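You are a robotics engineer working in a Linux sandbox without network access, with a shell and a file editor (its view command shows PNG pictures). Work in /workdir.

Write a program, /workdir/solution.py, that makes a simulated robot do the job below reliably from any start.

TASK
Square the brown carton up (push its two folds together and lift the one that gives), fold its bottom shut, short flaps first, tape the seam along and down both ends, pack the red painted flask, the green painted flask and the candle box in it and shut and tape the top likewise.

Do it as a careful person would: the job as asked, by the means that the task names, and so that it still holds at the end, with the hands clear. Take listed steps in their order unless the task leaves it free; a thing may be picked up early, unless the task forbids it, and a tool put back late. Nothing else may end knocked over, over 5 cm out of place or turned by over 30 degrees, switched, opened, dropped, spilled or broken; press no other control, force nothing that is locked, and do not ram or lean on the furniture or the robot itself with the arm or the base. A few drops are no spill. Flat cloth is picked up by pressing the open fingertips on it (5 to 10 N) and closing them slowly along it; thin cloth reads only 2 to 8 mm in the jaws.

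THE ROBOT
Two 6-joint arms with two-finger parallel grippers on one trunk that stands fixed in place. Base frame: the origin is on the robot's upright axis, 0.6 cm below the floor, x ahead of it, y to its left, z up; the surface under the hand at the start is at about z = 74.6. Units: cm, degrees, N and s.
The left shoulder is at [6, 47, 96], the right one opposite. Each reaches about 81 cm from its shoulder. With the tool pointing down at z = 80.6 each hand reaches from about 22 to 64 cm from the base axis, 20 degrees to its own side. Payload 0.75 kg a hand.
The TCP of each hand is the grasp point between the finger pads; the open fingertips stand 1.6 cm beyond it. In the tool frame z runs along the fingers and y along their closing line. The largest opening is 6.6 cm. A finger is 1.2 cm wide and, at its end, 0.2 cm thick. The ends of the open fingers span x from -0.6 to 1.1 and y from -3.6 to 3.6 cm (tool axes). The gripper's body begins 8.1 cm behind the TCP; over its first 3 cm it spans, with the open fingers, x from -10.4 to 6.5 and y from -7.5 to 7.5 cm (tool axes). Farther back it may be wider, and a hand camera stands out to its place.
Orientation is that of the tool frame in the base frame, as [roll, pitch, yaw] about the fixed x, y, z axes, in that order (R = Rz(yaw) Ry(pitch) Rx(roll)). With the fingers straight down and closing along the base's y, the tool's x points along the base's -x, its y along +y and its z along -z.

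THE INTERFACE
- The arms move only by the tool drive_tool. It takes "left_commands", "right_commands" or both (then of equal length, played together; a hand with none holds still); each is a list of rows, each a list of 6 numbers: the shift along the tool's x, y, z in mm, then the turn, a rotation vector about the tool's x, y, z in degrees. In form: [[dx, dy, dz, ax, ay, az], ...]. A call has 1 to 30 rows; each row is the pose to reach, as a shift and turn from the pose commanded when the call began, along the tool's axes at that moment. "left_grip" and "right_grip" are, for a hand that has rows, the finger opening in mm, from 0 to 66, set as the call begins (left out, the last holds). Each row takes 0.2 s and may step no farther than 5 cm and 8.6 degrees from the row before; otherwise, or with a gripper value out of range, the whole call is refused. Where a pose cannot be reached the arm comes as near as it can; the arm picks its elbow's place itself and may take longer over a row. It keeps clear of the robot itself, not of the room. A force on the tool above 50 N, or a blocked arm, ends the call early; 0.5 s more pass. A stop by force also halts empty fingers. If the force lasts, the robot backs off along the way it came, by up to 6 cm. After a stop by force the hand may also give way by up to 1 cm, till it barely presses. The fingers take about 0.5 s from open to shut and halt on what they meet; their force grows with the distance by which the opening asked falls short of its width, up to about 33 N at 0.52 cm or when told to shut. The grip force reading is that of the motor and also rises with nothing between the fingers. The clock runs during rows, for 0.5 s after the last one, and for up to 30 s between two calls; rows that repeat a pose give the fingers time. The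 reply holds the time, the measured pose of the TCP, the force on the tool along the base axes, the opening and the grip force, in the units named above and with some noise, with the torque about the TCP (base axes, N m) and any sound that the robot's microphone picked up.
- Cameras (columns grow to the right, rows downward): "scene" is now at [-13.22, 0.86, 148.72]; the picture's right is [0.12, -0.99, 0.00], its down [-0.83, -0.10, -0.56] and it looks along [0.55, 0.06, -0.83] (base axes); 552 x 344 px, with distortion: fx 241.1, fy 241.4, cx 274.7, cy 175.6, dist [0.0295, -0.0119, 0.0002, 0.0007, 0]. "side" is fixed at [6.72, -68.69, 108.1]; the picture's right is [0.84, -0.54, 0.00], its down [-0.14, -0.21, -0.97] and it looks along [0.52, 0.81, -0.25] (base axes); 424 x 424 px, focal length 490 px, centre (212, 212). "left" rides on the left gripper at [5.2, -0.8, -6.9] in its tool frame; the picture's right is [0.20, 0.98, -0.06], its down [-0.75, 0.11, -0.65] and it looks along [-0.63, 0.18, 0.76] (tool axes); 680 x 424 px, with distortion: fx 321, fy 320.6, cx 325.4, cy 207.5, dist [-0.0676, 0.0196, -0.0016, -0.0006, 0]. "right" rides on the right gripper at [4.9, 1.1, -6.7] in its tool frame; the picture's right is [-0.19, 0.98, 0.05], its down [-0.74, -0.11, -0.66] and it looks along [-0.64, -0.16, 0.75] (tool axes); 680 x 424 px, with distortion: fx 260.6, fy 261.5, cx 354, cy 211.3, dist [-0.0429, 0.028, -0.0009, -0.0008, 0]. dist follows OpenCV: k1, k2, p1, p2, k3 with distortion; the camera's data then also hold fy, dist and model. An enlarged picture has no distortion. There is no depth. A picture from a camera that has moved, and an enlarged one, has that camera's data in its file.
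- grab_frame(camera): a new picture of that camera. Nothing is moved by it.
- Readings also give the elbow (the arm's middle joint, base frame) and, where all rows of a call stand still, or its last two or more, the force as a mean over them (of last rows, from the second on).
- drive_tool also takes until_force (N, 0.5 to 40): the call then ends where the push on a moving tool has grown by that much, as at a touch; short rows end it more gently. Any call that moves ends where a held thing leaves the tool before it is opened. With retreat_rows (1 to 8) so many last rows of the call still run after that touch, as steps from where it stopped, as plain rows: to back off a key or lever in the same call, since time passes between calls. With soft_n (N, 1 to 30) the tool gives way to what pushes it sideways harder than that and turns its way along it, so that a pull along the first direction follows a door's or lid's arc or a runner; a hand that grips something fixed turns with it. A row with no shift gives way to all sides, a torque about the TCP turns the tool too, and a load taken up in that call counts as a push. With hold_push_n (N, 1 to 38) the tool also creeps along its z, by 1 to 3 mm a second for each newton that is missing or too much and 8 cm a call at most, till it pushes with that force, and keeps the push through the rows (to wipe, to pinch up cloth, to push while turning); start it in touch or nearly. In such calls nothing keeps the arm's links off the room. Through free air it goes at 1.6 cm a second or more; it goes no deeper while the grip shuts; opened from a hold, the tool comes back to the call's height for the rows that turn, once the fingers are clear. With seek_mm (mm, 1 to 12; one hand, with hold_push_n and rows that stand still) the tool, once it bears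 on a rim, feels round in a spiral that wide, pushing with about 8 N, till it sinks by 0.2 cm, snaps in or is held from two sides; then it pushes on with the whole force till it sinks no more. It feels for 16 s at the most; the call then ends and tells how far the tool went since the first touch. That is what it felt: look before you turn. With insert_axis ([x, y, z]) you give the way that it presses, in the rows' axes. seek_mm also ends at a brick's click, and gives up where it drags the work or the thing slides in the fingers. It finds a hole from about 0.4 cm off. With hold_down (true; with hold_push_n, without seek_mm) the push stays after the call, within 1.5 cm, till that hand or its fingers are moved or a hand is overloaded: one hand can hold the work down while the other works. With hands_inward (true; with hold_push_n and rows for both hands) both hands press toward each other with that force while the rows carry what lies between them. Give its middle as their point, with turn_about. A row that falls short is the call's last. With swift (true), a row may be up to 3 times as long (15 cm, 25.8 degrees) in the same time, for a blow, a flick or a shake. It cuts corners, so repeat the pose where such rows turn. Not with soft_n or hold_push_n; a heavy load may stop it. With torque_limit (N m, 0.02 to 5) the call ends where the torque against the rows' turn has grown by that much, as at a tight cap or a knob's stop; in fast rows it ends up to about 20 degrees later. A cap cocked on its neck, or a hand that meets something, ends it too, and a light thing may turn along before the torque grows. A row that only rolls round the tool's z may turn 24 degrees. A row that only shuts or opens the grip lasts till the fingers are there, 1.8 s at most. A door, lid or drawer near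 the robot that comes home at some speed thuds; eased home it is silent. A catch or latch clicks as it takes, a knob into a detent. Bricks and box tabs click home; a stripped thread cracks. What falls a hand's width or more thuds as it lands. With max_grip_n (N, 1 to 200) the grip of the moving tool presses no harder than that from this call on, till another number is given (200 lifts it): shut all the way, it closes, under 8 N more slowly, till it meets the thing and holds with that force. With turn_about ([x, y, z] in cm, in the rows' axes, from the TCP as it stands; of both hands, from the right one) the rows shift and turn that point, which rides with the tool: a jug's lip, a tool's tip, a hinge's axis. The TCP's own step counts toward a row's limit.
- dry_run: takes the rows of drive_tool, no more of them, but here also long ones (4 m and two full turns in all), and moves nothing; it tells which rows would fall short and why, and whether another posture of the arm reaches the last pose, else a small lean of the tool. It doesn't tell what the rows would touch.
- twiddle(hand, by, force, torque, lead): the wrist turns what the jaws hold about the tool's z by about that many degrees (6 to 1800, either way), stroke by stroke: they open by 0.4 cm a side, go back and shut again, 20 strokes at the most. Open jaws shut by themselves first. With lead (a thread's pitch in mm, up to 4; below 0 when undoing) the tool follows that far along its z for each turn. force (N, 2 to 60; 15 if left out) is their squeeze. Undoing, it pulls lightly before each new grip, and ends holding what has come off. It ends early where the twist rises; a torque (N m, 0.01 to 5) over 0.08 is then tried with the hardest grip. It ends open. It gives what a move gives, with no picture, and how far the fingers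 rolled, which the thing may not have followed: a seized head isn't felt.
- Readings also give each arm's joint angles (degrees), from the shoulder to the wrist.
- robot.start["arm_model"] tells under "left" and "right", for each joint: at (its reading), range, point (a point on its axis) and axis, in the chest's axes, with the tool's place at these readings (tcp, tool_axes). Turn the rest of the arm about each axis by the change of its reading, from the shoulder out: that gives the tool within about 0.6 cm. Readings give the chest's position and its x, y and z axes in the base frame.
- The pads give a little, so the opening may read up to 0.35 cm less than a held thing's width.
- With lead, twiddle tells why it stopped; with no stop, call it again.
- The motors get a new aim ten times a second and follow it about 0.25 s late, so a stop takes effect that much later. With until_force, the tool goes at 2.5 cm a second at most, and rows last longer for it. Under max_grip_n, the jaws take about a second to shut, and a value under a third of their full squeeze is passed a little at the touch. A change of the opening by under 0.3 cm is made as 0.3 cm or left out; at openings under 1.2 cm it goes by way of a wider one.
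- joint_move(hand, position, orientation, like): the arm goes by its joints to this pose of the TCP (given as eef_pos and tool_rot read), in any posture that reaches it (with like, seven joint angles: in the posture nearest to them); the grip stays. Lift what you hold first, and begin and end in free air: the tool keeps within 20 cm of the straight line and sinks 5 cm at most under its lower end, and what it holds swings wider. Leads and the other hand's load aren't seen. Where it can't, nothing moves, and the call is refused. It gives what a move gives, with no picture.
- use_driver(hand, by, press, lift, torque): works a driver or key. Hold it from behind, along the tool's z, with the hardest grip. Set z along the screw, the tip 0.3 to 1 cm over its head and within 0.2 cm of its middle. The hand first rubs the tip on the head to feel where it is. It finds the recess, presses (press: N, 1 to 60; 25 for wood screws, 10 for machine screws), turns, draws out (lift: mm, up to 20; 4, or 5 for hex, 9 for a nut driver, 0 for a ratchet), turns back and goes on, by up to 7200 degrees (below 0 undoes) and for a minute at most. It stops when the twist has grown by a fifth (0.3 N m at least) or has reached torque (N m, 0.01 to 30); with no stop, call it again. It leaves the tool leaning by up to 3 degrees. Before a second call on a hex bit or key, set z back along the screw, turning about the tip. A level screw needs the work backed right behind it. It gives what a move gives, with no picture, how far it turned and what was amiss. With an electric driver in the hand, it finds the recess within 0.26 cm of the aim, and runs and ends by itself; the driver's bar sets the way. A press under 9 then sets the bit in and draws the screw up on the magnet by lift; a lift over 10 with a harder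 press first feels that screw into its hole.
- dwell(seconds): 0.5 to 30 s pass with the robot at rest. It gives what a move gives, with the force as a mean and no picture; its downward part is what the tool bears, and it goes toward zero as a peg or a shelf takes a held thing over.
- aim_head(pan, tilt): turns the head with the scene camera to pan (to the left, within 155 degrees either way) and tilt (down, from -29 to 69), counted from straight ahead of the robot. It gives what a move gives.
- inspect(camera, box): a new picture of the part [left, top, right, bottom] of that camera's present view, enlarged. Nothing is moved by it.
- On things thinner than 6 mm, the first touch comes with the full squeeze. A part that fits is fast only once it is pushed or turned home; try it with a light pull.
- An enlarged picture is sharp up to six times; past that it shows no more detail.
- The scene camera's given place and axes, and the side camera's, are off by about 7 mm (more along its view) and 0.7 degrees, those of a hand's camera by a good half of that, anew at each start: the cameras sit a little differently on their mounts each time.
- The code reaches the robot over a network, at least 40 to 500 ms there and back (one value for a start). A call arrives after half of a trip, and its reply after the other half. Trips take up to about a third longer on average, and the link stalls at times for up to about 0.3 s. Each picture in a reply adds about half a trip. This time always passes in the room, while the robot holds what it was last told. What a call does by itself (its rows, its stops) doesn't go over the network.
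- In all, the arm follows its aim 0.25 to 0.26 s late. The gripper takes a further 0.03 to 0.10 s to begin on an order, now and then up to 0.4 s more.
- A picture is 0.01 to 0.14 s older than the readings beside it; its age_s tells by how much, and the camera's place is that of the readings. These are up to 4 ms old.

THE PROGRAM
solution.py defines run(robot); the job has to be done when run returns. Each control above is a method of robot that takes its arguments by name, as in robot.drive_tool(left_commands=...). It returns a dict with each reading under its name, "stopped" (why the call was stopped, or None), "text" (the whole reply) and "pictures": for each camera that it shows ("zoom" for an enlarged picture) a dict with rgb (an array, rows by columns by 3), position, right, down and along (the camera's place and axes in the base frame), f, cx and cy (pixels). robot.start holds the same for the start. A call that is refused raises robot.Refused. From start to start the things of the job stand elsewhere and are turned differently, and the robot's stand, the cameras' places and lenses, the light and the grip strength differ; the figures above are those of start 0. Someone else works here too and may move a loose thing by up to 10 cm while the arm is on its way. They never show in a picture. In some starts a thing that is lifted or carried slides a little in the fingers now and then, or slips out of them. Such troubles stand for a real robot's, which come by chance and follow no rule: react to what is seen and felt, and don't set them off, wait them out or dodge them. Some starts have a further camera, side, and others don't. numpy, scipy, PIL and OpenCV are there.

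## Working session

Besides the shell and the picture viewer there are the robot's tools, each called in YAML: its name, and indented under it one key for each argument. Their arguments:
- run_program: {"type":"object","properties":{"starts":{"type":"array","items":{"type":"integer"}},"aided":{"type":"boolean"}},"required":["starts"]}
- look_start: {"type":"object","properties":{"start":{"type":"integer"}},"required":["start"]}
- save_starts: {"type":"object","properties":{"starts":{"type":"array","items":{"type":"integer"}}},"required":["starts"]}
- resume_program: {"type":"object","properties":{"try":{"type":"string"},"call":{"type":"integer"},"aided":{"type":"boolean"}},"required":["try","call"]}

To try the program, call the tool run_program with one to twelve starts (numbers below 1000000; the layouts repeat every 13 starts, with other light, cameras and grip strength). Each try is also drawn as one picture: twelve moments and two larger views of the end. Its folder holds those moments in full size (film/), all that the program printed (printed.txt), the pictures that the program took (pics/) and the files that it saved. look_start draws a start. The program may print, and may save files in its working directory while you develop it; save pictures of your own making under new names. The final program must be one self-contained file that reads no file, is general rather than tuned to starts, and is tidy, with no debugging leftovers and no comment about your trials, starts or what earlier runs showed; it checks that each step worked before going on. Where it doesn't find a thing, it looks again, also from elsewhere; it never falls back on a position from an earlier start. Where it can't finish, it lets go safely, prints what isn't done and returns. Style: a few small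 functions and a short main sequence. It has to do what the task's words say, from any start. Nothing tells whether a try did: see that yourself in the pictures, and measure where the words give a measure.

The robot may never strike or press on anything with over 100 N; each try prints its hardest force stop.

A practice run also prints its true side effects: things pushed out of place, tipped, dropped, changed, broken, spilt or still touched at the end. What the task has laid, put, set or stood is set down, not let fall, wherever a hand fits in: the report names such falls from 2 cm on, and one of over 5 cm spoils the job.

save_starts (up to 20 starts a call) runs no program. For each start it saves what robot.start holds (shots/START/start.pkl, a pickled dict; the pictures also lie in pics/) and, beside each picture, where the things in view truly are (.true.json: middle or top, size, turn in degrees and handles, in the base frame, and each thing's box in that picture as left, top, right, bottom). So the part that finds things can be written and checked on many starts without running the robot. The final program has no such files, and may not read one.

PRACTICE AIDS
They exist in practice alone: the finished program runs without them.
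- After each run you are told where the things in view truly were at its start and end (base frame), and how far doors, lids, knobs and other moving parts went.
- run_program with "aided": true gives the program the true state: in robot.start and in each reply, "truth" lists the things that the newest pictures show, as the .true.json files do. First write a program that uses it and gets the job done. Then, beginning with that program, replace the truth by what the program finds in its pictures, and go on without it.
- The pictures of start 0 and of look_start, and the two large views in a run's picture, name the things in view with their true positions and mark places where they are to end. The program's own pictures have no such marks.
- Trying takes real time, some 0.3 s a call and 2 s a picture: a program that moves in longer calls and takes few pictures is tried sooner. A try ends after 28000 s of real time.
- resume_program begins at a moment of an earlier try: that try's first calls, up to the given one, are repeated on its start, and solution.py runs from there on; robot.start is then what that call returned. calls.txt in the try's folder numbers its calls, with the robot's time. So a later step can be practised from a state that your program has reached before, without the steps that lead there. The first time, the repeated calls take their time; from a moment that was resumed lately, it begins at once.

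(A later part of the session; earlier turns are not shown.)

```bash
cd /workdir && cat src/b_vision.py src/dbg.py src/t.py mk.sh
```

```text
# ---------------------------------------------------------------- seeing

HALF = np.array([10.18, 7.68])  # the middle planes of the carton's walls
BOARD, FLAP, WALL = .36, 7.6, 9.1
ON_FLAPS, ON_BOTTOM = WALL + FLAP, WALL + BOARD / 2  # height of the upper creases over the table


def camera_pose(picture):
    return pose(picture["position"], np.c_[picture["right"], picture["down"], picture["along"]])


class View:
    """A picture, freed of distortion and colour cast, with the pose of its camera."""

    def __init__(self, picture, T):
        f, rgb = picture["f"], picture["rgb"]
        self.pose = T
        self.K = np.array([[f, 0, picture["cx"] - .5], [0, picture.get("fy") or f, picture["cy"] - .5], [0, 0, 1]])
        if picture.get("dist") is not None:
            rgb = cv2.undistort(rgb, self.K, np.array(picture["dist"], float))
        rgb = cv2.GaussianBlur(rgb.astype(np.float32), (0, 0), .8)
        self.rgb = rgb / np.median(rgb[rgb[..., 2] >= np.percentile(rgb[..., 2], 85)], axis=0)

    def project(self, points):
        p = place(inv(self.pose), points) @ self.K.T
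        return p[..., :2] / np.maximum(p[..., 2:], 1)


def sample(image, at):
    return map_coordinates(image, [at[..., 1], at[..., 0]], order=1, cval=np.nan)


def ramp(value, low, high):
    return np.clip((value - low) / (high - low), 0, 1)


def brown(view):
    """How much each pixel looks like card; nan where the dark robot hides the scene."""
    r, g, b = view.rgb.transpose(2, 0, 1)
    warm = (r - b) / (r + b + .08)
    robot = cv2.morphologyEx(np.uint8((r < .42) & (warm < .12)), cv2.MORPH_OPEN, np.ones((7, 7)))
    return np.where(cv2.dilate(robot, np.ones((7, 7))), np.nan, ramp(warm, .06, .2))


def block(x, y, z):
    return np.array(np.meshgrid(x, y, z), float).reshape(3, -1).T


def outline(view, parts, gap=5):
    """Points on the outline of some convex parts, as weights of their corners, and their outward normals."""
    uv = view.project(np.vstack(parts))
    ends = np.cumsum([0] + [len(part) for part in parts])
    hulls = [a + cv2.convexHull(np.float32(uv[a:b]), returnPoints=False).ravel() for a, b in zip(ends, ends[1:])]
    first, second = np.concatenate(hulls), np.concatenate([np.roll(hull, -1) for hull in hulls])
    length = norm(uv[second] - uv[first], axis=1) + 1e-6
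    normals = (uv[second] - uv[first]) @ [[0, -1], [1, 0]] / length[:, None]
    way = np.r_[0, np.cumsum(length.clip(0, 100 * gap))]
    k, side = np.modf(np.interp(np.arange(gap / 2, way[-1], gap), way, np.arange(len(way))))
    side, corners = side.astype(int), np.eye(len(uv))
    weights = corners[first[side]] * (1 - k[:, None]) + corners[second[side]] * k[:, None]
    free = np.ones(len(side), bool)
    for out in .2, 4:
        beyond = (weights @ uv + out * normals[side]) @ normals.T - (uv[first] * normals).sum(1)
        free &= np.maximum.reduceat(beyond, np.cumsum([0] + [len(h) for h in hulls[:-1]]), axis=1).min(1) > 0
    return weights[free], normals[side][free]


def search(shots, shapes, guess, within, turns, step):
    """Pose on the table, near a guess, at which the shapes' outlines best divide their colours from the rest."""
    steps = np.arange(-within, within + .01, step)
    shifts, best = block(steps, steps, [0]), (-np.inf, guess)
    for a in turns:
        T, score = pose(guess[:3, 3], rot(Z, a) @ guess[:3, :3]), 1
        for (view, colour), parts in zip(shots, shapes):
            weights, normals = outline(view, [place(T, part) for part in parts], 8)
            uv = view.project(weights @ place(T, np.vstack(parts)) + shifts[:, None])
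            margin = .8 * step * view.K[0, 0] / norm(guess[:3, 3] - view.pose[:3, 3]) * normals
            contrast = np.nan_to_num(sample(colour, uv - margin) - sample(colour, uv + margin))
            score = score * np.maximum(contrast.mean(1), .01)
        if score.max() > best[0]:
            best = score.max(), shift(T, shifts[score.argmax()])
    return best[1]


def edges(view, colour, parts, width):
    """Outline points with an edge of the colour within some pixels, those edges, and how many points are in view."""
    weights, normals = outline(view, parts)
    uv, steps = view.project(weights @ np.vstack(parts)), np.linspace(-width, width, 33)
    lines = sample(colour, uv[:, None] + steps[:, None] * normals[:, None])
    drop = np.nan_to_num(-gaussian_filter1d(lines, 2, order=1, mode="nearest", truncate=2.5))
    drop *= 40 / width * np.hypot(width / 8, 1.2)
    peak = drop * (abs(np.arange(33) - drop.argmax(1)[:, None]) < 8)
    peak = np.maximum(peak - .7 * drop.max(1, keepdims=True), 0) + 1e-9
    found, shown = drop.max(1) > .2, max(np.isfinite(lines.sum(1)).sum(), .3 * len(lines), 1)
    return weights[found], normals[found], (uv + (peak @ steps / peak.sum(1))[:, None] * normals)[found], shown


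def refine(shots, model, x, scatter, widths, middle=None):
    """Parameters that lay a model's outlines on the edges in (view, colour) shots, and how well each then fits."""
    middle = x if middle is None else middle
    for width in widths:
        pairs = [(view, *edges(view, colour, parts, width)) for (view, colour), parts in zip(shots, model(x))]

        def misses(x):
            return [((view.project(weights @ np.vstack(parts)) - uv) * normals).sum(1)
                    for (view, weights, normals, uv, _), parts in zip(pairs, model(x))]

        for _ in range(3):
            trust = 1 / np.hypot(width / 4, np.concatenate(misses(x))) / 3
            x = least_squares(lambda x: np.r_[trust * np.concatenate(misses(x)), (x - middle) / scatter], x,
                              method="lm", max_nfev=len(x) + 2).x
    return x, np.array([(abs(miss) < 1.5).sum() / pair[-1] for miss, pair in zip(misses(x), pairs)])


def carton(shear=90, top=(0, 0, 0, 0), bottom=(0, 0, 0, 0)):
    """The panels of the carton about its middle: x runs along the long walls and y toward the top flaps."""
    up, parts = 7.5 * np.array([cosd(shear), 0, sind(shear)]), []
    for i, (middle, turn) in enumerate(((-up, 0), (10 * X, shear), (up, 180), (-10 * X, 180 + shear))):
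        half, height = (7.5, 4.2) if i % 2 else (10, WALL / 2)
        wall, board = pose(middle, rot(Y, -turn)) @ pose(-BOARD / 2 * Z), [-BOARD / 2, BOARD / 2]
        parts.append(place(wall, block([-half, half], [-height, height], board)))
        for end, angle in (1, top[i]), (-1, bottom[i]):
            flap = block([.3 - half, half - .3], [0, end * FLAP], board)
            parts.append(place(wall @ pose(end * height * Y, rot(X, end * angle)), flap))
    return np.array(parts)


def card(view):
    """Lit and shaded card alike against the pale table; finer than brown, but less choosy."""
    return 0 * brown(view) + view.rgb @ [2, 0, -3]


def red(view):
    return ramp(view.rgb @ [1, -2, 1] / (view.rgb[..., 0] + .1), .15, .55)


def green(view):
    return ramp(view.rgb @ [-1, 1, 0] / (view.rgb[..., 1] + .1), -.05, .25)


def yellow(view):
    return ramp(view.rgb @ [0, 1, -1] / (view.rgb[..., 1] + .1), .3, .55)


def light(view):
    return 1.5 * np.log(view.rgb[..., 1] + .1)


def white(view):
    return 2.5 * view.rgb[..., 0].clip(.7, 1.2)


def pale(view):
    return np.float32(view.rgb[..., 2] > np.maximum(.7, .75 * view.rgb[..., 0]))


def ring(x, y, z, square=1.):
    """Corners of an oval across the x axis."""
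    c = np.c_[cosd(np.arange(0, 360, 15)), sind(np.arange(0, 360, 15))]
    return np.c_[np.full(24, x), np.sign(c) * abs(c)**square * [y, z]]


def gun_shape():
    hub = ring(2.4, 3.72, 3.72)[:, ::-1] + [3.7, 1, 0]
    handle = np.vstack([ring(x, 1.05, 1.62, .3) for x in (-15, -2.35)]) + [0, -1.75, 0]
    return [(red, [hub]), (red, [handle])]


def flask_shape(paint, size=0.):
    body = np.vstack([ring(*r) for r in ((-1.1, 2.6, 1.45, .7), (2.2, 2.6, 1.45, .7), (3.2, 2.3, 1.3, .8), (4.1, 1, .9))])
    neck = np.vstack([ring(3.5, .85, .85), ring(5, .85, .85)])
    k = [1 + size, 1 + size, 1]
    return [(paint, [k * body, k * neck]), (light, [k * block([-6.1, -1.2], [-2.85, 2.85], [1.2])])]


def candles_shape(size=0.):
    k = [1 + size, 1 + size, 1]
    return [(colour, [k * block([-4.5, 4.5], [-2.25, y], [1.6])]) for colour, y in ((yellow, -1.27), (white, 2.25))]


def locate(view, shape, guess, within, turn, sizes=(), scatter=(), step=.6):
    """Pose and sizes of a thing on the table and how well it fits; shape(*sizes) gives its (colour, parts)."""
    colours, parts = zip(*shape(*sizes))
    shots = [(view, colour(view)) for colour in colours]
    found = search(shots, parts, guess, within, range(-turn, turn + 1, 6), step)

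    def at(x):
        return pose(found[:3, 3] + [x[0], x[1], 0], rot(Z, x[2]) @ found[:3, :3])

    def model(x):
        return [[place(at(x), part) for part in parts] for _, parts in shape(*x[3:])]

    x, share = refine(shots, model, np.r_[NONE, sizes], np.r_[2, 2, 8, scatter], (20 * step, 12 * step, 5, 3))
    return at(x), x[3:], share.min()


def merit(view, shape, T, sizes, share):
    """How good a fit is, by its edges and by the area of its colour that it takes in."""
    (colour, parts), mask = shape(*sizes)[0], np.zeros(view.rgb.shape[:2], np.uint8)
    for part in parts:
        cv2.fillConvexPoly(mask, cv2.convexHull(np.int32(view.project(place(T, part)))), 1)
    return share * np.nansum(2 * colour(view)[mask > 0] - 1)**3


class Eyes:
    """The cameras, with what has been learnt about their mounts."""

    def __init__(self, arms):
        self.arms, self.robot = arms, arms.robot
        self.error = {camera: np.zeros(6) for camera in ("scene", *SIDE)}
        self.robot.aim_head(pan=0, tilt=52)
        self.wide = self.robot.grab_frame(camera="scene")["pictures"]["scene"]

    def scene(self, centre, radius):
        """Enlarged picture from the head of what lies around a point."""
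        wide = View(self.wide, camera_pose(self.wide))
        size = np.array(wide.rgb.shape[1::-1])
        half = radius * wide.K[0, 0] / norm(centre - wide.pose[:3, 3]) * size / size[1]
        box = np.clip(wide.project(centre) + [-half, half], 0, size)
        picture = self.robot.inspect(camera="scene", box=[int(v) for v in box.ravel()])["pictures"]["zoom"]
        return View(picture, wide.pose @ nudge(self.error["scene"]) @ inv(wide.pose) @ camera_pose(picture))

    def hand(self, hand):
        picture = self.robot.grab_frame(camera=hand)["pictures"][hand]
        mount = inv(forward(hand, self.arms.read(hand))) @ camera_pose(picture)
        return View(picture, self.arms.at(hand) @ mount @ nudge(self.error[hand]))

    def find(self, name, shape, guess, radius, turn=180, options=((),), scatter=()):
        """Pose and sizes of a thing round about a guess, seen from the head or else from a hand."""
        hand = "left" if guess[1, 3] > 10 else "right"
        within, step = max(15, 30 - radius), np.clip(radius / 16, .6, 1)
        for camera in "scene", "scene", hand:
            if camera == hand:
                self.arms.fly(**{hand: view_poses(hand, guess[:3, 3] + 4 * Z, 1)})
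            view = self.hand(hand) if camera == hand else self.scene(guess[:3, 3], radius + 10)
            T, sizes, share = max((locate(view, shape, guess, within, turn, sizes, scatter, step) for sizes in options),
                                  key=lambda fit: merit(view, shape, *fit))
            if camera == hand:
                self.arms.park(hand)
            else:
                view = self.scene(place(T, np.vstack(shape(*sizes)[0][1])).mean(0), radius)
                T, sizes, share = locate(view, shape, T, 0, 0, sizes, scatter, step)
            seen(name, view, shape, T, sizes, share)
            if share > .35:
                return T, sizes
        raise Failed(f"the {name} is not to be seen")

    def confirm(self, name, shape, T, radius):
        """Look whether a thing has been moved while the arm was on its way."""
        found, _, share = locate(self.scene(T[:3, 3], radius + 10), shape, T, 12, 180, step=np.clip(radius / 16, .6, 1))
        log('# confirm', fm((found - T)[:2, 3]), f'{share:.2f}')
        if share > .3 and not is_near(T, found, 1.5, 12):
            raise Failed(f"the {name} has been moved")

    def held(self, shape, hand, guess):
        """Pose in the tool frame of a pinched thing, which may have slid or swivelled between the pads."""
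        view = self.scene((hand @ guess)[:3, 3], 20)

        def model(x):
            return [[place(hand @ nudge(x) @ guess, part) for part in parts] for _, parts in shape]

        x, share = refine([(view, colour(view)) for colour, _ in shape], model, np.zeros(6),
                          np.array([.8, .1, .8, .5, 8, .5]), (40, 24, 14, 8, 4, 3))
        seen('gun ' + fm(x) + ' ' + fm(share, 2), view, lambda: shape, hand @ nudge(x) @ guess, (), share.max())
        return nudge(x) @ guess if share.max() > .3 else guess

    def calibrate(self, flat):
        """Learn the joint offsets and the cameras' errors from all-round pictures of the flat carton."""
        looks = [("scene", None, self.scene(flat[:3, 3], 18))]
        for hand in SIDE:
            for T in view_poses(hand, flat[:3, 3], 10):
                self.arms.fly(**{hand: T}, step=4.)
                looks.append((hand, self.arms.read(hand), self.hand(hand)))
            self.arms.park(hand)
        parts, head = carton(2), camera_pose(self.wide)
        scatter = np.r_[3, 3, 3, .01, .01, 5, [.7] * 6, np.tile([.8, .4, .4, 2.5, 2.5, 2.5, .35, .35, .5, .35, .35, .35], 2)]

        def model(x):
            moved, scene, *hands = x.reshape(6, 6)
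            for camera, q, view in looks:
                zero, mount = hands[:2] if camera == "left" else hands[2:]
                if camera == "scene":
                    true = head @ nudge(scene) @ inv(head) @ view.pose
                else:
                    true = forward(camera, q + zero) @ inv(forward(camera, q)) @ view.pose @ nudge(mount)
                yield place(view.pose @ inv(true) @ flat @ nudge(moved), parts)

        x = 0 * scatter
        for colour, widths in (brown, (64, 40, 24, 14, 8)), (card, (5, 3)):
            x, share = refine([(view, colour(view)) for *_, view in looks], model, x, scatter, widths, 0 * scatter)
        print('# cal', fm(np.sort(share)[:5]), 'dq', fm(x[12:18]), fm(x[24:30]))
        if np.sort(share)[3] < .5 or share[0] < .5:
            raise Failed("the pictures of the flat carton do not agree")
        moved, self.error["scene"], left, self.error["left"], right, self.error["right"] = x.reshape(6, 6)
        for hand, zero in zip(SIDE, (left, right)):
            arm = self.arms.arm[hand]
            arm.zero, arm.goal = zero, arm.goal + zero
        return flat @ nudge(moved)


def view_poses(hand, centre, count, distance=34):
    """Some widely differing TCP poses from which a hand's camera sees a point."""
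    own, poses = heading(SHOULDER[hand] - centre), []
    for side, zenith, roll in block(range(-60, 61, 20), [5, 20, 35, 50], range(-150, 151, 30)):
        R = rot(Z, own + side + 180) @ rot(Y, -zenith) @ DOWN @ rot(Z, roll)
        T = pose(centre - distance * R[:, 2], R @ rot(Y, 28)) @ pose([-5, 0, 7])
        q = inverse(hand, T)
        clear = T[2, 3] > centre[2] + 16 and T[0, 3] < centre[0] + 10
        if clear and leeway(hand, [T], False) > 16 and 50 < q[2] < 155 and q[4] > 21:
            poses.append((q, T))
    chosen = [min(poses, key=lambda p: norm(p[0][[3, 5]]))]
    while len(chosen) < count:
        chosen.append(max(poses, key=lambda p: min(norm((p[0] - q) * [2, 2, 2, 1, 1.5, .7]) for q, _ in chosen)))
    return [T for _, T in sorted(chosen, key=lambda p: p[0][5])]

# ---- debugging
import pickle,os,json
np.set_printoptions(precision=2,suppress=True,linewidth=200)
def fm(v,n=1): return ','.join('-' if x is None else f'{x:.{n}f}' for x in v) if v is not None else 'None'
def dproject(pic,P):
    P=np.atleast_2d(P)-pic['position']; z=P@pic['along']
    return np.c_[pic['cx']+pic['f']*(P@pic['right'])/z,pic['cy']+pic['f']*(P@pic['down'])/z]
LIM=set(); MARGIN={}; BASE=0; STATE=None; STATES={}; KEEP={}
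class Spy:
    def __init__(s,robot):
        s.snd=""; s.robot=robot; s.start=robot.start; s.Refused=robot.Refused; s.truth={}; s.pics={}; s.note(robot.start); s.arms=None; s.n=BASE; s.snd=''
    def note(s,r):
        for t in r.get('truth') or []: s.truth[t['name'].replace('brown carton ','')]=t
        s.pics.update(r.get('pictures',{}))
        if r.get('stopped'): log('  STOPPED',s.n,r['stopped'][:130])
        for l in r['text'].split('\n'):
            if l.startswith('heard'): s.snd=getattr(s,'snd','')+l[6:]
            elif not l.startswith(('time_s','left_','right_','chest','head pan','left joints','right joints')) and 'of its own' not in l and not l.startswith(('stopped in','stops so')) and l.strip() not in('','taken') and l not in LIM: LIM.add(l); print('  TXT',s.n,l.replace('approached as far as the arm can','')[:150])
        return r
    def __getattr__(s,n):
        def f(**k):
            s.n+=1
            if n=='joint_move' and s.arms and abs(s.arms.read(k['hand'])+s.arms.arm[k['hand']].zero-s.arms.arm[k['hand']].goal).max()>.1: log('  jm',k['hand'],s.n,fm(s.arms.read(k['hand'])+s.arms.arm[k['hand']].zero-s.arms.arm[k['hand']].goal))
            r=s.note(getattr(s.robot,n)(**k))
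            if s.arms:
                STATES[s.n]=pickle.dumps(({h:vars(a) for h,a in s.arms.arm.items()},keep()))
                pickle.dump(STATES,open('states.pkl','wb'))
            return r
        return f
    def zoom(s,cam,P,rad):
        if cam not in s.pics or cam in SIDE:
            try: s.grab_frame(camera=cam)
            except s.Refused: return s.zoom('scene',P,rad)
        pic=s.pics[cam]; u,v=dproject(pic,np.array(P,float))[0]; H,W=pic['rgb'].shape[:2]
        r=rad*pic['f']/((np.array(P)-pic['position'])@pic['along'])
        try: return s.inspect(camera=cam,box=[max(0,int(u-r*W/H)),max(0,int(v-r)),min(W,int(u+r*W/H)),min(H,int(v+r))])['pictures']['zoom']
        except s.Refused: pass
_drive=Arms.drive
def drive(self,rows,**k):
    for h,w in rows.items():
        Q=np.array([self.arm[h].goal]+[q for q,f in w])-self.arm[h].zero
        m=np.minimum(Q-LOW,HIGH-Q); i=m.min(1).argmin()
        import traceback; st=[t for t in traceback.extract_stack() if t.filename.endswith('solution.py') or 'solution' in t.filename]
        if len(st)>1: key=(st[1].name,h); o=MARGIN.get(key,np.full(7,999.)); MARGIN[key]=np.minimum(o,np.r_[m.min(0),abs(Q[:,4]).min()])
        if m.min()<3 or abs(np.diff(Q,axis=0)).max()>25:
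            if (st[1].name,h) not in LIM: LIM.add((st[1].name,h)); print('# LIMIT',h,fm(Q[i],0),'jump %.0f'%abs(np.diff(Q,axis=0)).max(),st[1].name,st[1].line[:60])
    return _drive(self,rows,**k)
Arms.drive=drive
ZOOM=['side',np.array([41,-3,88.]),22]
def dbg(tag,pic=True):
    s=SPY; a=s.arms
    if pic and ZOOM[0]:
        p=s.zoom(*ZOOM)
        if p: im=p['rgb'][...,::-1].copy(); cv2.putText(im,tag,(4,20),0,.7,(0,0,255),2); cv2.imwrite(f'd{s.n:04d}.jpg',im)
    t=s.truth; c=t.get('brown carton',{})
    parts=['C '+fm(c.get('centre'))+f" {c.get('yaw')} {c.get('tilt')}",'W'+fm([t.get('right wall',{}).get('now')],0),*[m[0]+fm([t.get(f'{n} {m} flap',{}).get('now') for n in('left','right','front','back')],0).replace('-0','0') for m in('bottom','top')],*[h[0]+fm(a.miss(h)) for h in SIDE],slip()]
    log(f'{tag} [{s.n}]',*[p for p in parts if p not in getattr(dbg,'last',[])],s.snd); s.snd=''; dbg.last=parts
def real_force(h='right'):
    a=SPY.arms; arm=a.arm[h]; p=place(a.at(h),arm.point)-SHOULDER[h]
    return (inverse(h,arm.sent,arm.goal[4]<0)[0]-a.read(h)[0])*STIFF[0]/norm(p[:2])
def slip():
    a=SPY.arms; g=SPY.truth.get('red tape gun')
    if not(g and a.arm['right'].load>3): return ''
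    M=inv(a.at('right')@inv(JOB.gun.grip))
    d=place(M,g['centre'])-place(M,g['handles'][0]); return 'slip '+fm(place(M,g['centre']))+f" {heading(d)-11.5:.0f} g{a.opening('right')}"
def true_carton():
    s=SPY; s.truth={k:v for k,v in s.truth.items() if 'wall' not in k and 'flap' not in k and k!='brown carton'}; s.grab_frame(camera='scene'); t=s.truth
    for f in('first.pkl','last.pkl')[os.path.exists('first.pkl'):]: pickle.dump(dict(s.arms.now,truth=list(t.values()),pictures=s.pics),open(f,'wb'))
    th=[t[n]['now'] if n!='back wall' else 180-t[n]['now'] for n in('left wall','right wall','back wall') if n in t]; th=th[0] if th else 90
    e=np.array([cosd(th),0,sind(th)]); r=10*X+.18*np.array([sind(th),0,-cosd(th)])
    W={'front':-7.5*e-.18*Z,'back':7.5*e+.18*Z,'right':r,'left':-r}; A=[];B=[]
    if 'brown carton' in t: A.append(W['front']); B.append(t['brown carton']['centre'])
    for n,w in W.items():
        if n+' wall' in t: A.append(w); B.append(t[n+' wall']['centre'])
        for m,k in(('top',1),('bottom',-1)):
            if f'{n} {m} flap' in t: A.append(w+k*Y*(4.2 if n in('left','right') else 4.55)); B.append(t[f'{n} {m} flap']['pivot'])
    A=np.array(A); B=np.array(B); R=Rotation.align_vectors(B-B.mean(0),A-A.mean(0))[0].as_matrix()
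    return pose(B.mean(0)-R@A.mean(0),R),th
def true_box():
    C,th=true_carton(); yaw=160+wrap(heading(C[:3,0])-160,180)
    return pose(C[:3,3]+4.55*Z,rot(Z,yaw))
def true_item(n):
    SPY.grab_frame(camera='scene'); t=[v for k,v in SPY.truth.items() if k.startswith(n)][0]
    return pose(t['centre'],rot(Z,t['yaw'])),t['size'][1]
def items_in(box):
    log('  items',*[f"{k[:3]} {fm(place(inv(box),v['centre']))} {wrap(v['yaw']-heading(box[:3,1]),180):.0f} {v['tilt']};" for k,v in SPY.truth.items() if 'flask' in k or 'candle' in k])
def begin(robot,zero=None):
    global SPY
    SPY=Spy(robot); arms=SPY.arms=Arms(SPY)
    if zero:
        for h in SIDE: arms.arm[h].zero=np.array(zero[h]); arms.restart(h)
    if STATE:
        a,k=pickle.loads(STATE); KEEP.update(k)
        for h in SIDE: vars(arms.arm[h]).update(a[h])
    else:
        for h in SIDE: arms.anchor(h)
    return arms
DQ2={'left':[-.2,.4,-.5,1.8,-.8,-5.2],'right':[.1,.4,-.5,-.6,.8,1.9]}
SKIP=0
def quiet():
    SPY.aim_head(pan=150,tilt=-20)
    try:
        if not JOB.gun.arm.load and norm(SPY.arms.goal('right')[:3,3]-[32,-40,108])<1: SPY.arms.fly(right=pose([45,-62,122],rot(Z,-30)@rot(Y,-100)@DOWN@rot(Z,150)),step=4)
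    except Exception: pass
SEEN=[]
def seen(name,view,shape,T,found,share):
    im=None
    for c,parts in shape(*found):
        if im is None: im=np.uint8(np.clip(view.rgb[...,::-1]*190,0,255)).copy()
        parts=[place(T,p) for p in parts]; w,n=outline(view,parts,4)
        for p in view.project(w@np.vstack(parts)): cv2.circle(im,tuple(np.int32(16*p.clip(-999,9999))),10,(255,255,0),-1,cv2.LINE_AA,4)
    cv2.imwrite(f'd{SPY.n:04d}s.jpg',im); pickle.dump(dict(view=dict(vars(view),rgb=np.float16(view.rgb)),T=T,name=name,found=found,truth=SPY.truth),open(f'v{SPY.n:04d}.pkl','wb'))
    log(f'# {name} [{SPY.n}] {fm(T[:3,3])} {heading(T[:3,0]):.0f} ({fm(found,0 if len(found)>1 else 2)}) s{share:.2f}')
def get_eyes(arms):
    eyes=Eyes(arms)
    if 'eyes' in KEEP: eyes.error=KEEP['eyes']
    KEEP['eyes']=eyes.error
    return eyes

JOB=None; _print=print
def log(*a):
    with open('log.txt','a') as f: _print(*a,file=f)
def print(*a):
    log(*a)
    if not str(a[0]).startswith(('# cal','# LIMIT')): _print(*a)
def keep():
    return dict({k:v for k,v in vars(JOB).items() if k not in('arms','eyes','gun','troubles')},error=JOB.eyes.error,grip=JOB.gun.grip,width=JOB.gun.width,home=JOB.gun.home) if JOB else {}
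def make_job(robot):
    global SPY,JOB
    SPY=Spy(robot); an=Arms.anchor
    if STATE: Arms.anchor=lambda *a:0
    job=Job(SPY); Arms.anchor=an; job.at=0; job.tries=0
    if STATE:
        a,k=pickle.loads(STATE); job.eyes.error=k.pop('error'); job.gun.grip=k.pop('grip',None); job.gun.home=k.pop('home',None); job.gun.width=k.pop('width',2.19); vars(job).update(k)
        for h in SIDE: vars(job.arms.arm[h]).update(a[h])
    JOB=job; SPY.arms=job.arms
    return job

def inhand():
    SPY.grab_frame(camera='left'); T=SPY.arms.at('left'); t=min([v for k,v in SPY.truth.items() if 'flask' in k or 'candle' in k],key=lambda v:norm(v['centre']-T[:3,3]))
    return f"in {fm(place(inv(T),t['centre']))} tilt {t['tilt']} low {t['foot_top_z'][0]-JOB.spot[2,3]:.1f}"
import traceback
def why(e): return f"{SPY.n} "+'>'.join(t.name for t in traceback.extract_tb(e.__traceback__)[1:6])+' '+str(e)[:70]
def failed(e):
    print('FAILED',why(e)); dbg('failed'); failed.n=getattr(failed,'n',0)+1
    if failed.n>MAXFAIL: raise RuntimeError('too many')
FINE=0
def tray():
    SPY.zoom('scene',SPY.arms.goal('left')[:3,3],14); p=SPY.pics['zoom']; cv2.imwrite(f'd{SPY.n:04d}t.jpg',p['rgb'][...,::-1])
    parts=[f"{k[:1]} {fm(v['centre'])} {v['yaw']:.0f} t{v['tilt']};" for k,v in sorted(SPY.truth.items()) if 'flask' in k or 'candle' in k or 'tray' in k]
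    log('  tray',SPY.n,*[p for p in parts if p not in getattr(tray,'last',[])],'miss',fm(SPY.arms.miss('left'))); tray.last=parts
def steps(arms,way):
    if FINE:
        for T in way: arms.move(left=T,step=.5,turn=3.); tray()
    else: arms.move(left=way,step=.5,turn=3.); tray()
def mark(t): log('==',t,SPY.n)
MAXFAIL=6
def run(robot):
    job=make_job(robot); steps=job.steps(); ZOOM[1:]=np.array([40,-6,86.]),22
    try:
        for job.at in range(job.at,LAST):
            log('==',steps[job.at][0],SPY.n+1); SPY.dwell(seconds=.5)
            job.attempt(steps[job.at][1])
        print('all done')
    except Failed as e: print('gave up',e)
    except Exception as e: print('CRASH',why(e),traceback.extract_tb(e.__traceback__)[-1].line)
    quiet()
LAST=3
#!/bin/bash
# mk.sh [test.py] [RUN CALL] : dev build of solution.py = src/[a-f]_*.py + dbg + test (+ arm state of that moment)
cd /workdir; cat src/[a-f]_*.py src/dbg.py ${1:-src/t.py} > solution.py
if [ -n "$3" ]; then python3 - "$2" "$3" >> solution.py <<'PY'
import sys,glob,pickle
f=glob.glob(f'/workdir/runs/{sys.argv[1]}*/states.pkl'); S=pickle.load(open(f[0],'rb')) if f else {}
if S: off=len(open(f[0].replace('states.pkl','calls.txt')).readlines())-max(S); S={k+off:v for k,v in S.items()}
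print(f'BASE={sys.argv[2]}; STATE={S.get(int(sys.argv[2]))!r}')
if int(sys.argv[2]) not in S: print('no state',file=sys.stderr)
PY
fi
python3 -m py_compile solution.py
```

```bash
cd /workdir && cp -r src src_096 && cat ed.py v.py tidy.py lg.sh rg.sh && ls runs | tail -22
```

```text
def sub(f,*pairs):
    f='/workdir/src/'+f+'.py'; s=open(f).read()
    for a,b in pairs:
        assert a in s,(f,a); s=s.replace(a,b)
    open(f,'w').write(s)
def span(f,a,b,new):
    f='/workdir/src/'+f+'.py'; s=open(f).read(); i=s.index(a); j=s.index(b,i+1) if b else len(s)
    open(f,'w').write(s[:i]+new+s[j:])
import sys,glob,pickle,time,json
exec(''.join(open(f).read() for f in sorted(glob.glob('/workdir/src/[a-f]_*.py'))))
np.set_printoptions(precision=2,suppress=True,linewidth=200)
def fm(v,n=1): return ','.join(f'{x:.{n}f}' for x in v)
def mk(d):
    v=View.__new__(View); vars(v).update(d); return v
def draw(view,parts=None,col=(0,255,0),im=None,k=1):
    if im is None: im=cv2.resize(np.uint8(np.clip(view.rgb[...,::-1]*190,0,255)),None,fx=k,fy=k)
    if parts is not None:
        w,n=outline(view,parts,4)
        for p in view.project(w@np.vstack(parts)): cv2.circle(im,tuple(np.int32(16*((p.clip(-999,9999)+.5)*k-.5))),12,col,-1,cv2.LINE_AA,4)
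    return im
def grey(a): return cv2.cvtColor(np.uint8(np.clip(np.nan_to_num(a,nan=.3)*200,0,255)),cv2.COLOR_GRAY2BGR)
def sheet(ims,cols,k=1.,f='/tmp/a.png'):
    H=max(i.shape[0] for i in ims);W=max(i.shape[1] for i in ims); S=np.zeros((H*-(-len(ims)//cols),W*cols,3),np.uint8)
    for n,i in enumerate(ims): S[n//cols*H:n//cols*H+i.shape[0],n%cols*W:n%cols*W+i.shape[1]]=i
    cv2.imwrite(f,cv2.resize(S,None,fx=k,fy=k,interpolation=cv2.INTER_AREA))
CAL=sorted(glob.glob('/workdir/runs/06[89]*/cal.pkl'))
def true_flat(t):
    n=[k for k in('brown carton','left wall','back wall') if k in t][0]
    a=[v for k,v in t.items() if k in('brown carton','inside top')][0]['yaw']
    f=[np.array(t[k]['centre']) for k in('left bottom flap','back bottom flap','left top flap','back top flap')]; a=heading(f[1]+f[3]-f[0]-f[2])
    return pose(t['brown carton']['centre']+rot(Z,a)@[7.5,0,-.18],rot(Z,a))
def load(f):
    D=pickle.load(open(f,'rb')); x=pickle.load(open('/workdir/ba.pkl','rb'))[f]; W0=camera_pose(D['wide']); F=true_flat(D['truth'])@pose(.62*Z)
    G=F@inv(F@pose(x[:3],rot(Z,x[3])))
    for k in 'scene','tray','gun','scene2': D[k]=mk(D[k]); D[k].pose=G@W0@nudge(x[4:10])@inv(W0)@D[k].pose
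    D['table']=F[2,3]-.62; D['F']=F
    return D
def tp(t): return pose(t['centre'],rot(Z,t['yaw']))
def shot_truth(n):
    t={}
    for f in glob.glob(f'/workdir/shots/{n}/pics/*.true.json'):
        d=json.load(open(f)); d=d if isinstance(d,list) else [v for v in d.values() if isinstance(v,list)][0]
        for v in d: t[v['name'].replace('brown carton ','')]=v
    for f in glob.glob('/workdir/runs/*/cal.pkl'):
        if int(f.split('start')[1].split('/')[0])==n: t={**pickle.load(open(f,'rb'))['truth'],**t}
    return t
# tidy build of solution.py: src/[a-f]_*.py + z_run.py without the debugging lines
import glob,re,ast,builtins,sys
s=''.join(open(f).read() for f in sorted(glob.glob('/workdir/src/[a-f]_*.py'))+['/workdir/src/z_run.py'])
s=re.sub(r"(?m)^ +(dbg|seen|log|mark|items_in|failed)\(.*\n",'',s)
s=re.sub(r"(?m)^ +print\('# .*\n",'',s)
s=re.sub(r"steps\(arms, (.*)\)\n",r"arms.move(left=\1, step=.5, turn=3.)\n",s)
t=ast.parse(s); used=[n.id for n in ast.walk(t) if isinstance(n,ast.Name) and isinstance(n.ctx,ast.Load)]
made={n.id for n in ast.walk(t) if isinstance(n,ast.Name) and isinstance(n.ctx,ast.Store)}|{n.name for n in ast.walk(t) if isinstance(n,(ast.FunctionDef,ast.ClassDef,ast.ExceptHandler))}|{n.arg for n in ast.walk(t) if isinstance(n,ast.arg)}|{n.asname or n.name for n in ast.walk(t) if isinstance(n,ast.alias)}
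attrs={n.attr for n in ast.walk(t) if isinstance(n,ast.Attribute)}
print('undefined',set(used)-made-set(dir(builtins)),'unused',made-set(used)-attrs,'lines',s.count('\n'),'long',[i+1 for i,l in enumerate(s.split('\n')) if len(l)>120])
open(sys.argv[1] if sys.argv[1:] else '/workdir/solution.py','w').write(s)
#!/bin/bash
# lg.sh [run] [n]: tail of a run's log
d=$(ls -d /workdir/runs/${1}* | sort -V | tail -1); cut -c1-190 $d/log.txt | tail -${2:-60}
#!/bin/bash
# rg.sh run from to [width]: log lines between two call numbers
python3 - "$@" <<'P'
import sys,glob,re
n=0;a,b=int(sys.argv[2]),int(sys.argv[3]);w=int((sys.argv+['150'])[4])
for l in open(glob.glob(f'/workdir/runs/{sys.argv[1]}*/log.txt')[0]):
    m=re.search(r'\[(\d+)\]|^(?:FAILED|  STOPPED|  tray) (\d+)',l)
    if m: n=int(m[1] or m[2])
    if a<=n<=b: print(re.sub(r'(?<![\d])0\.','.',l.rstrip()).replace('.0 90','')[:w])
P
093_start23
093_start25
094_start20
094_start21
094_start23
094_start24
094_start25
094_start26
095_start104
095_start105
095_start106
095_start107
095_start108
095_start109
095_start110
095_start113
096_start106
096_start107
096_start113
097_start106
098_start106
099_start106
```

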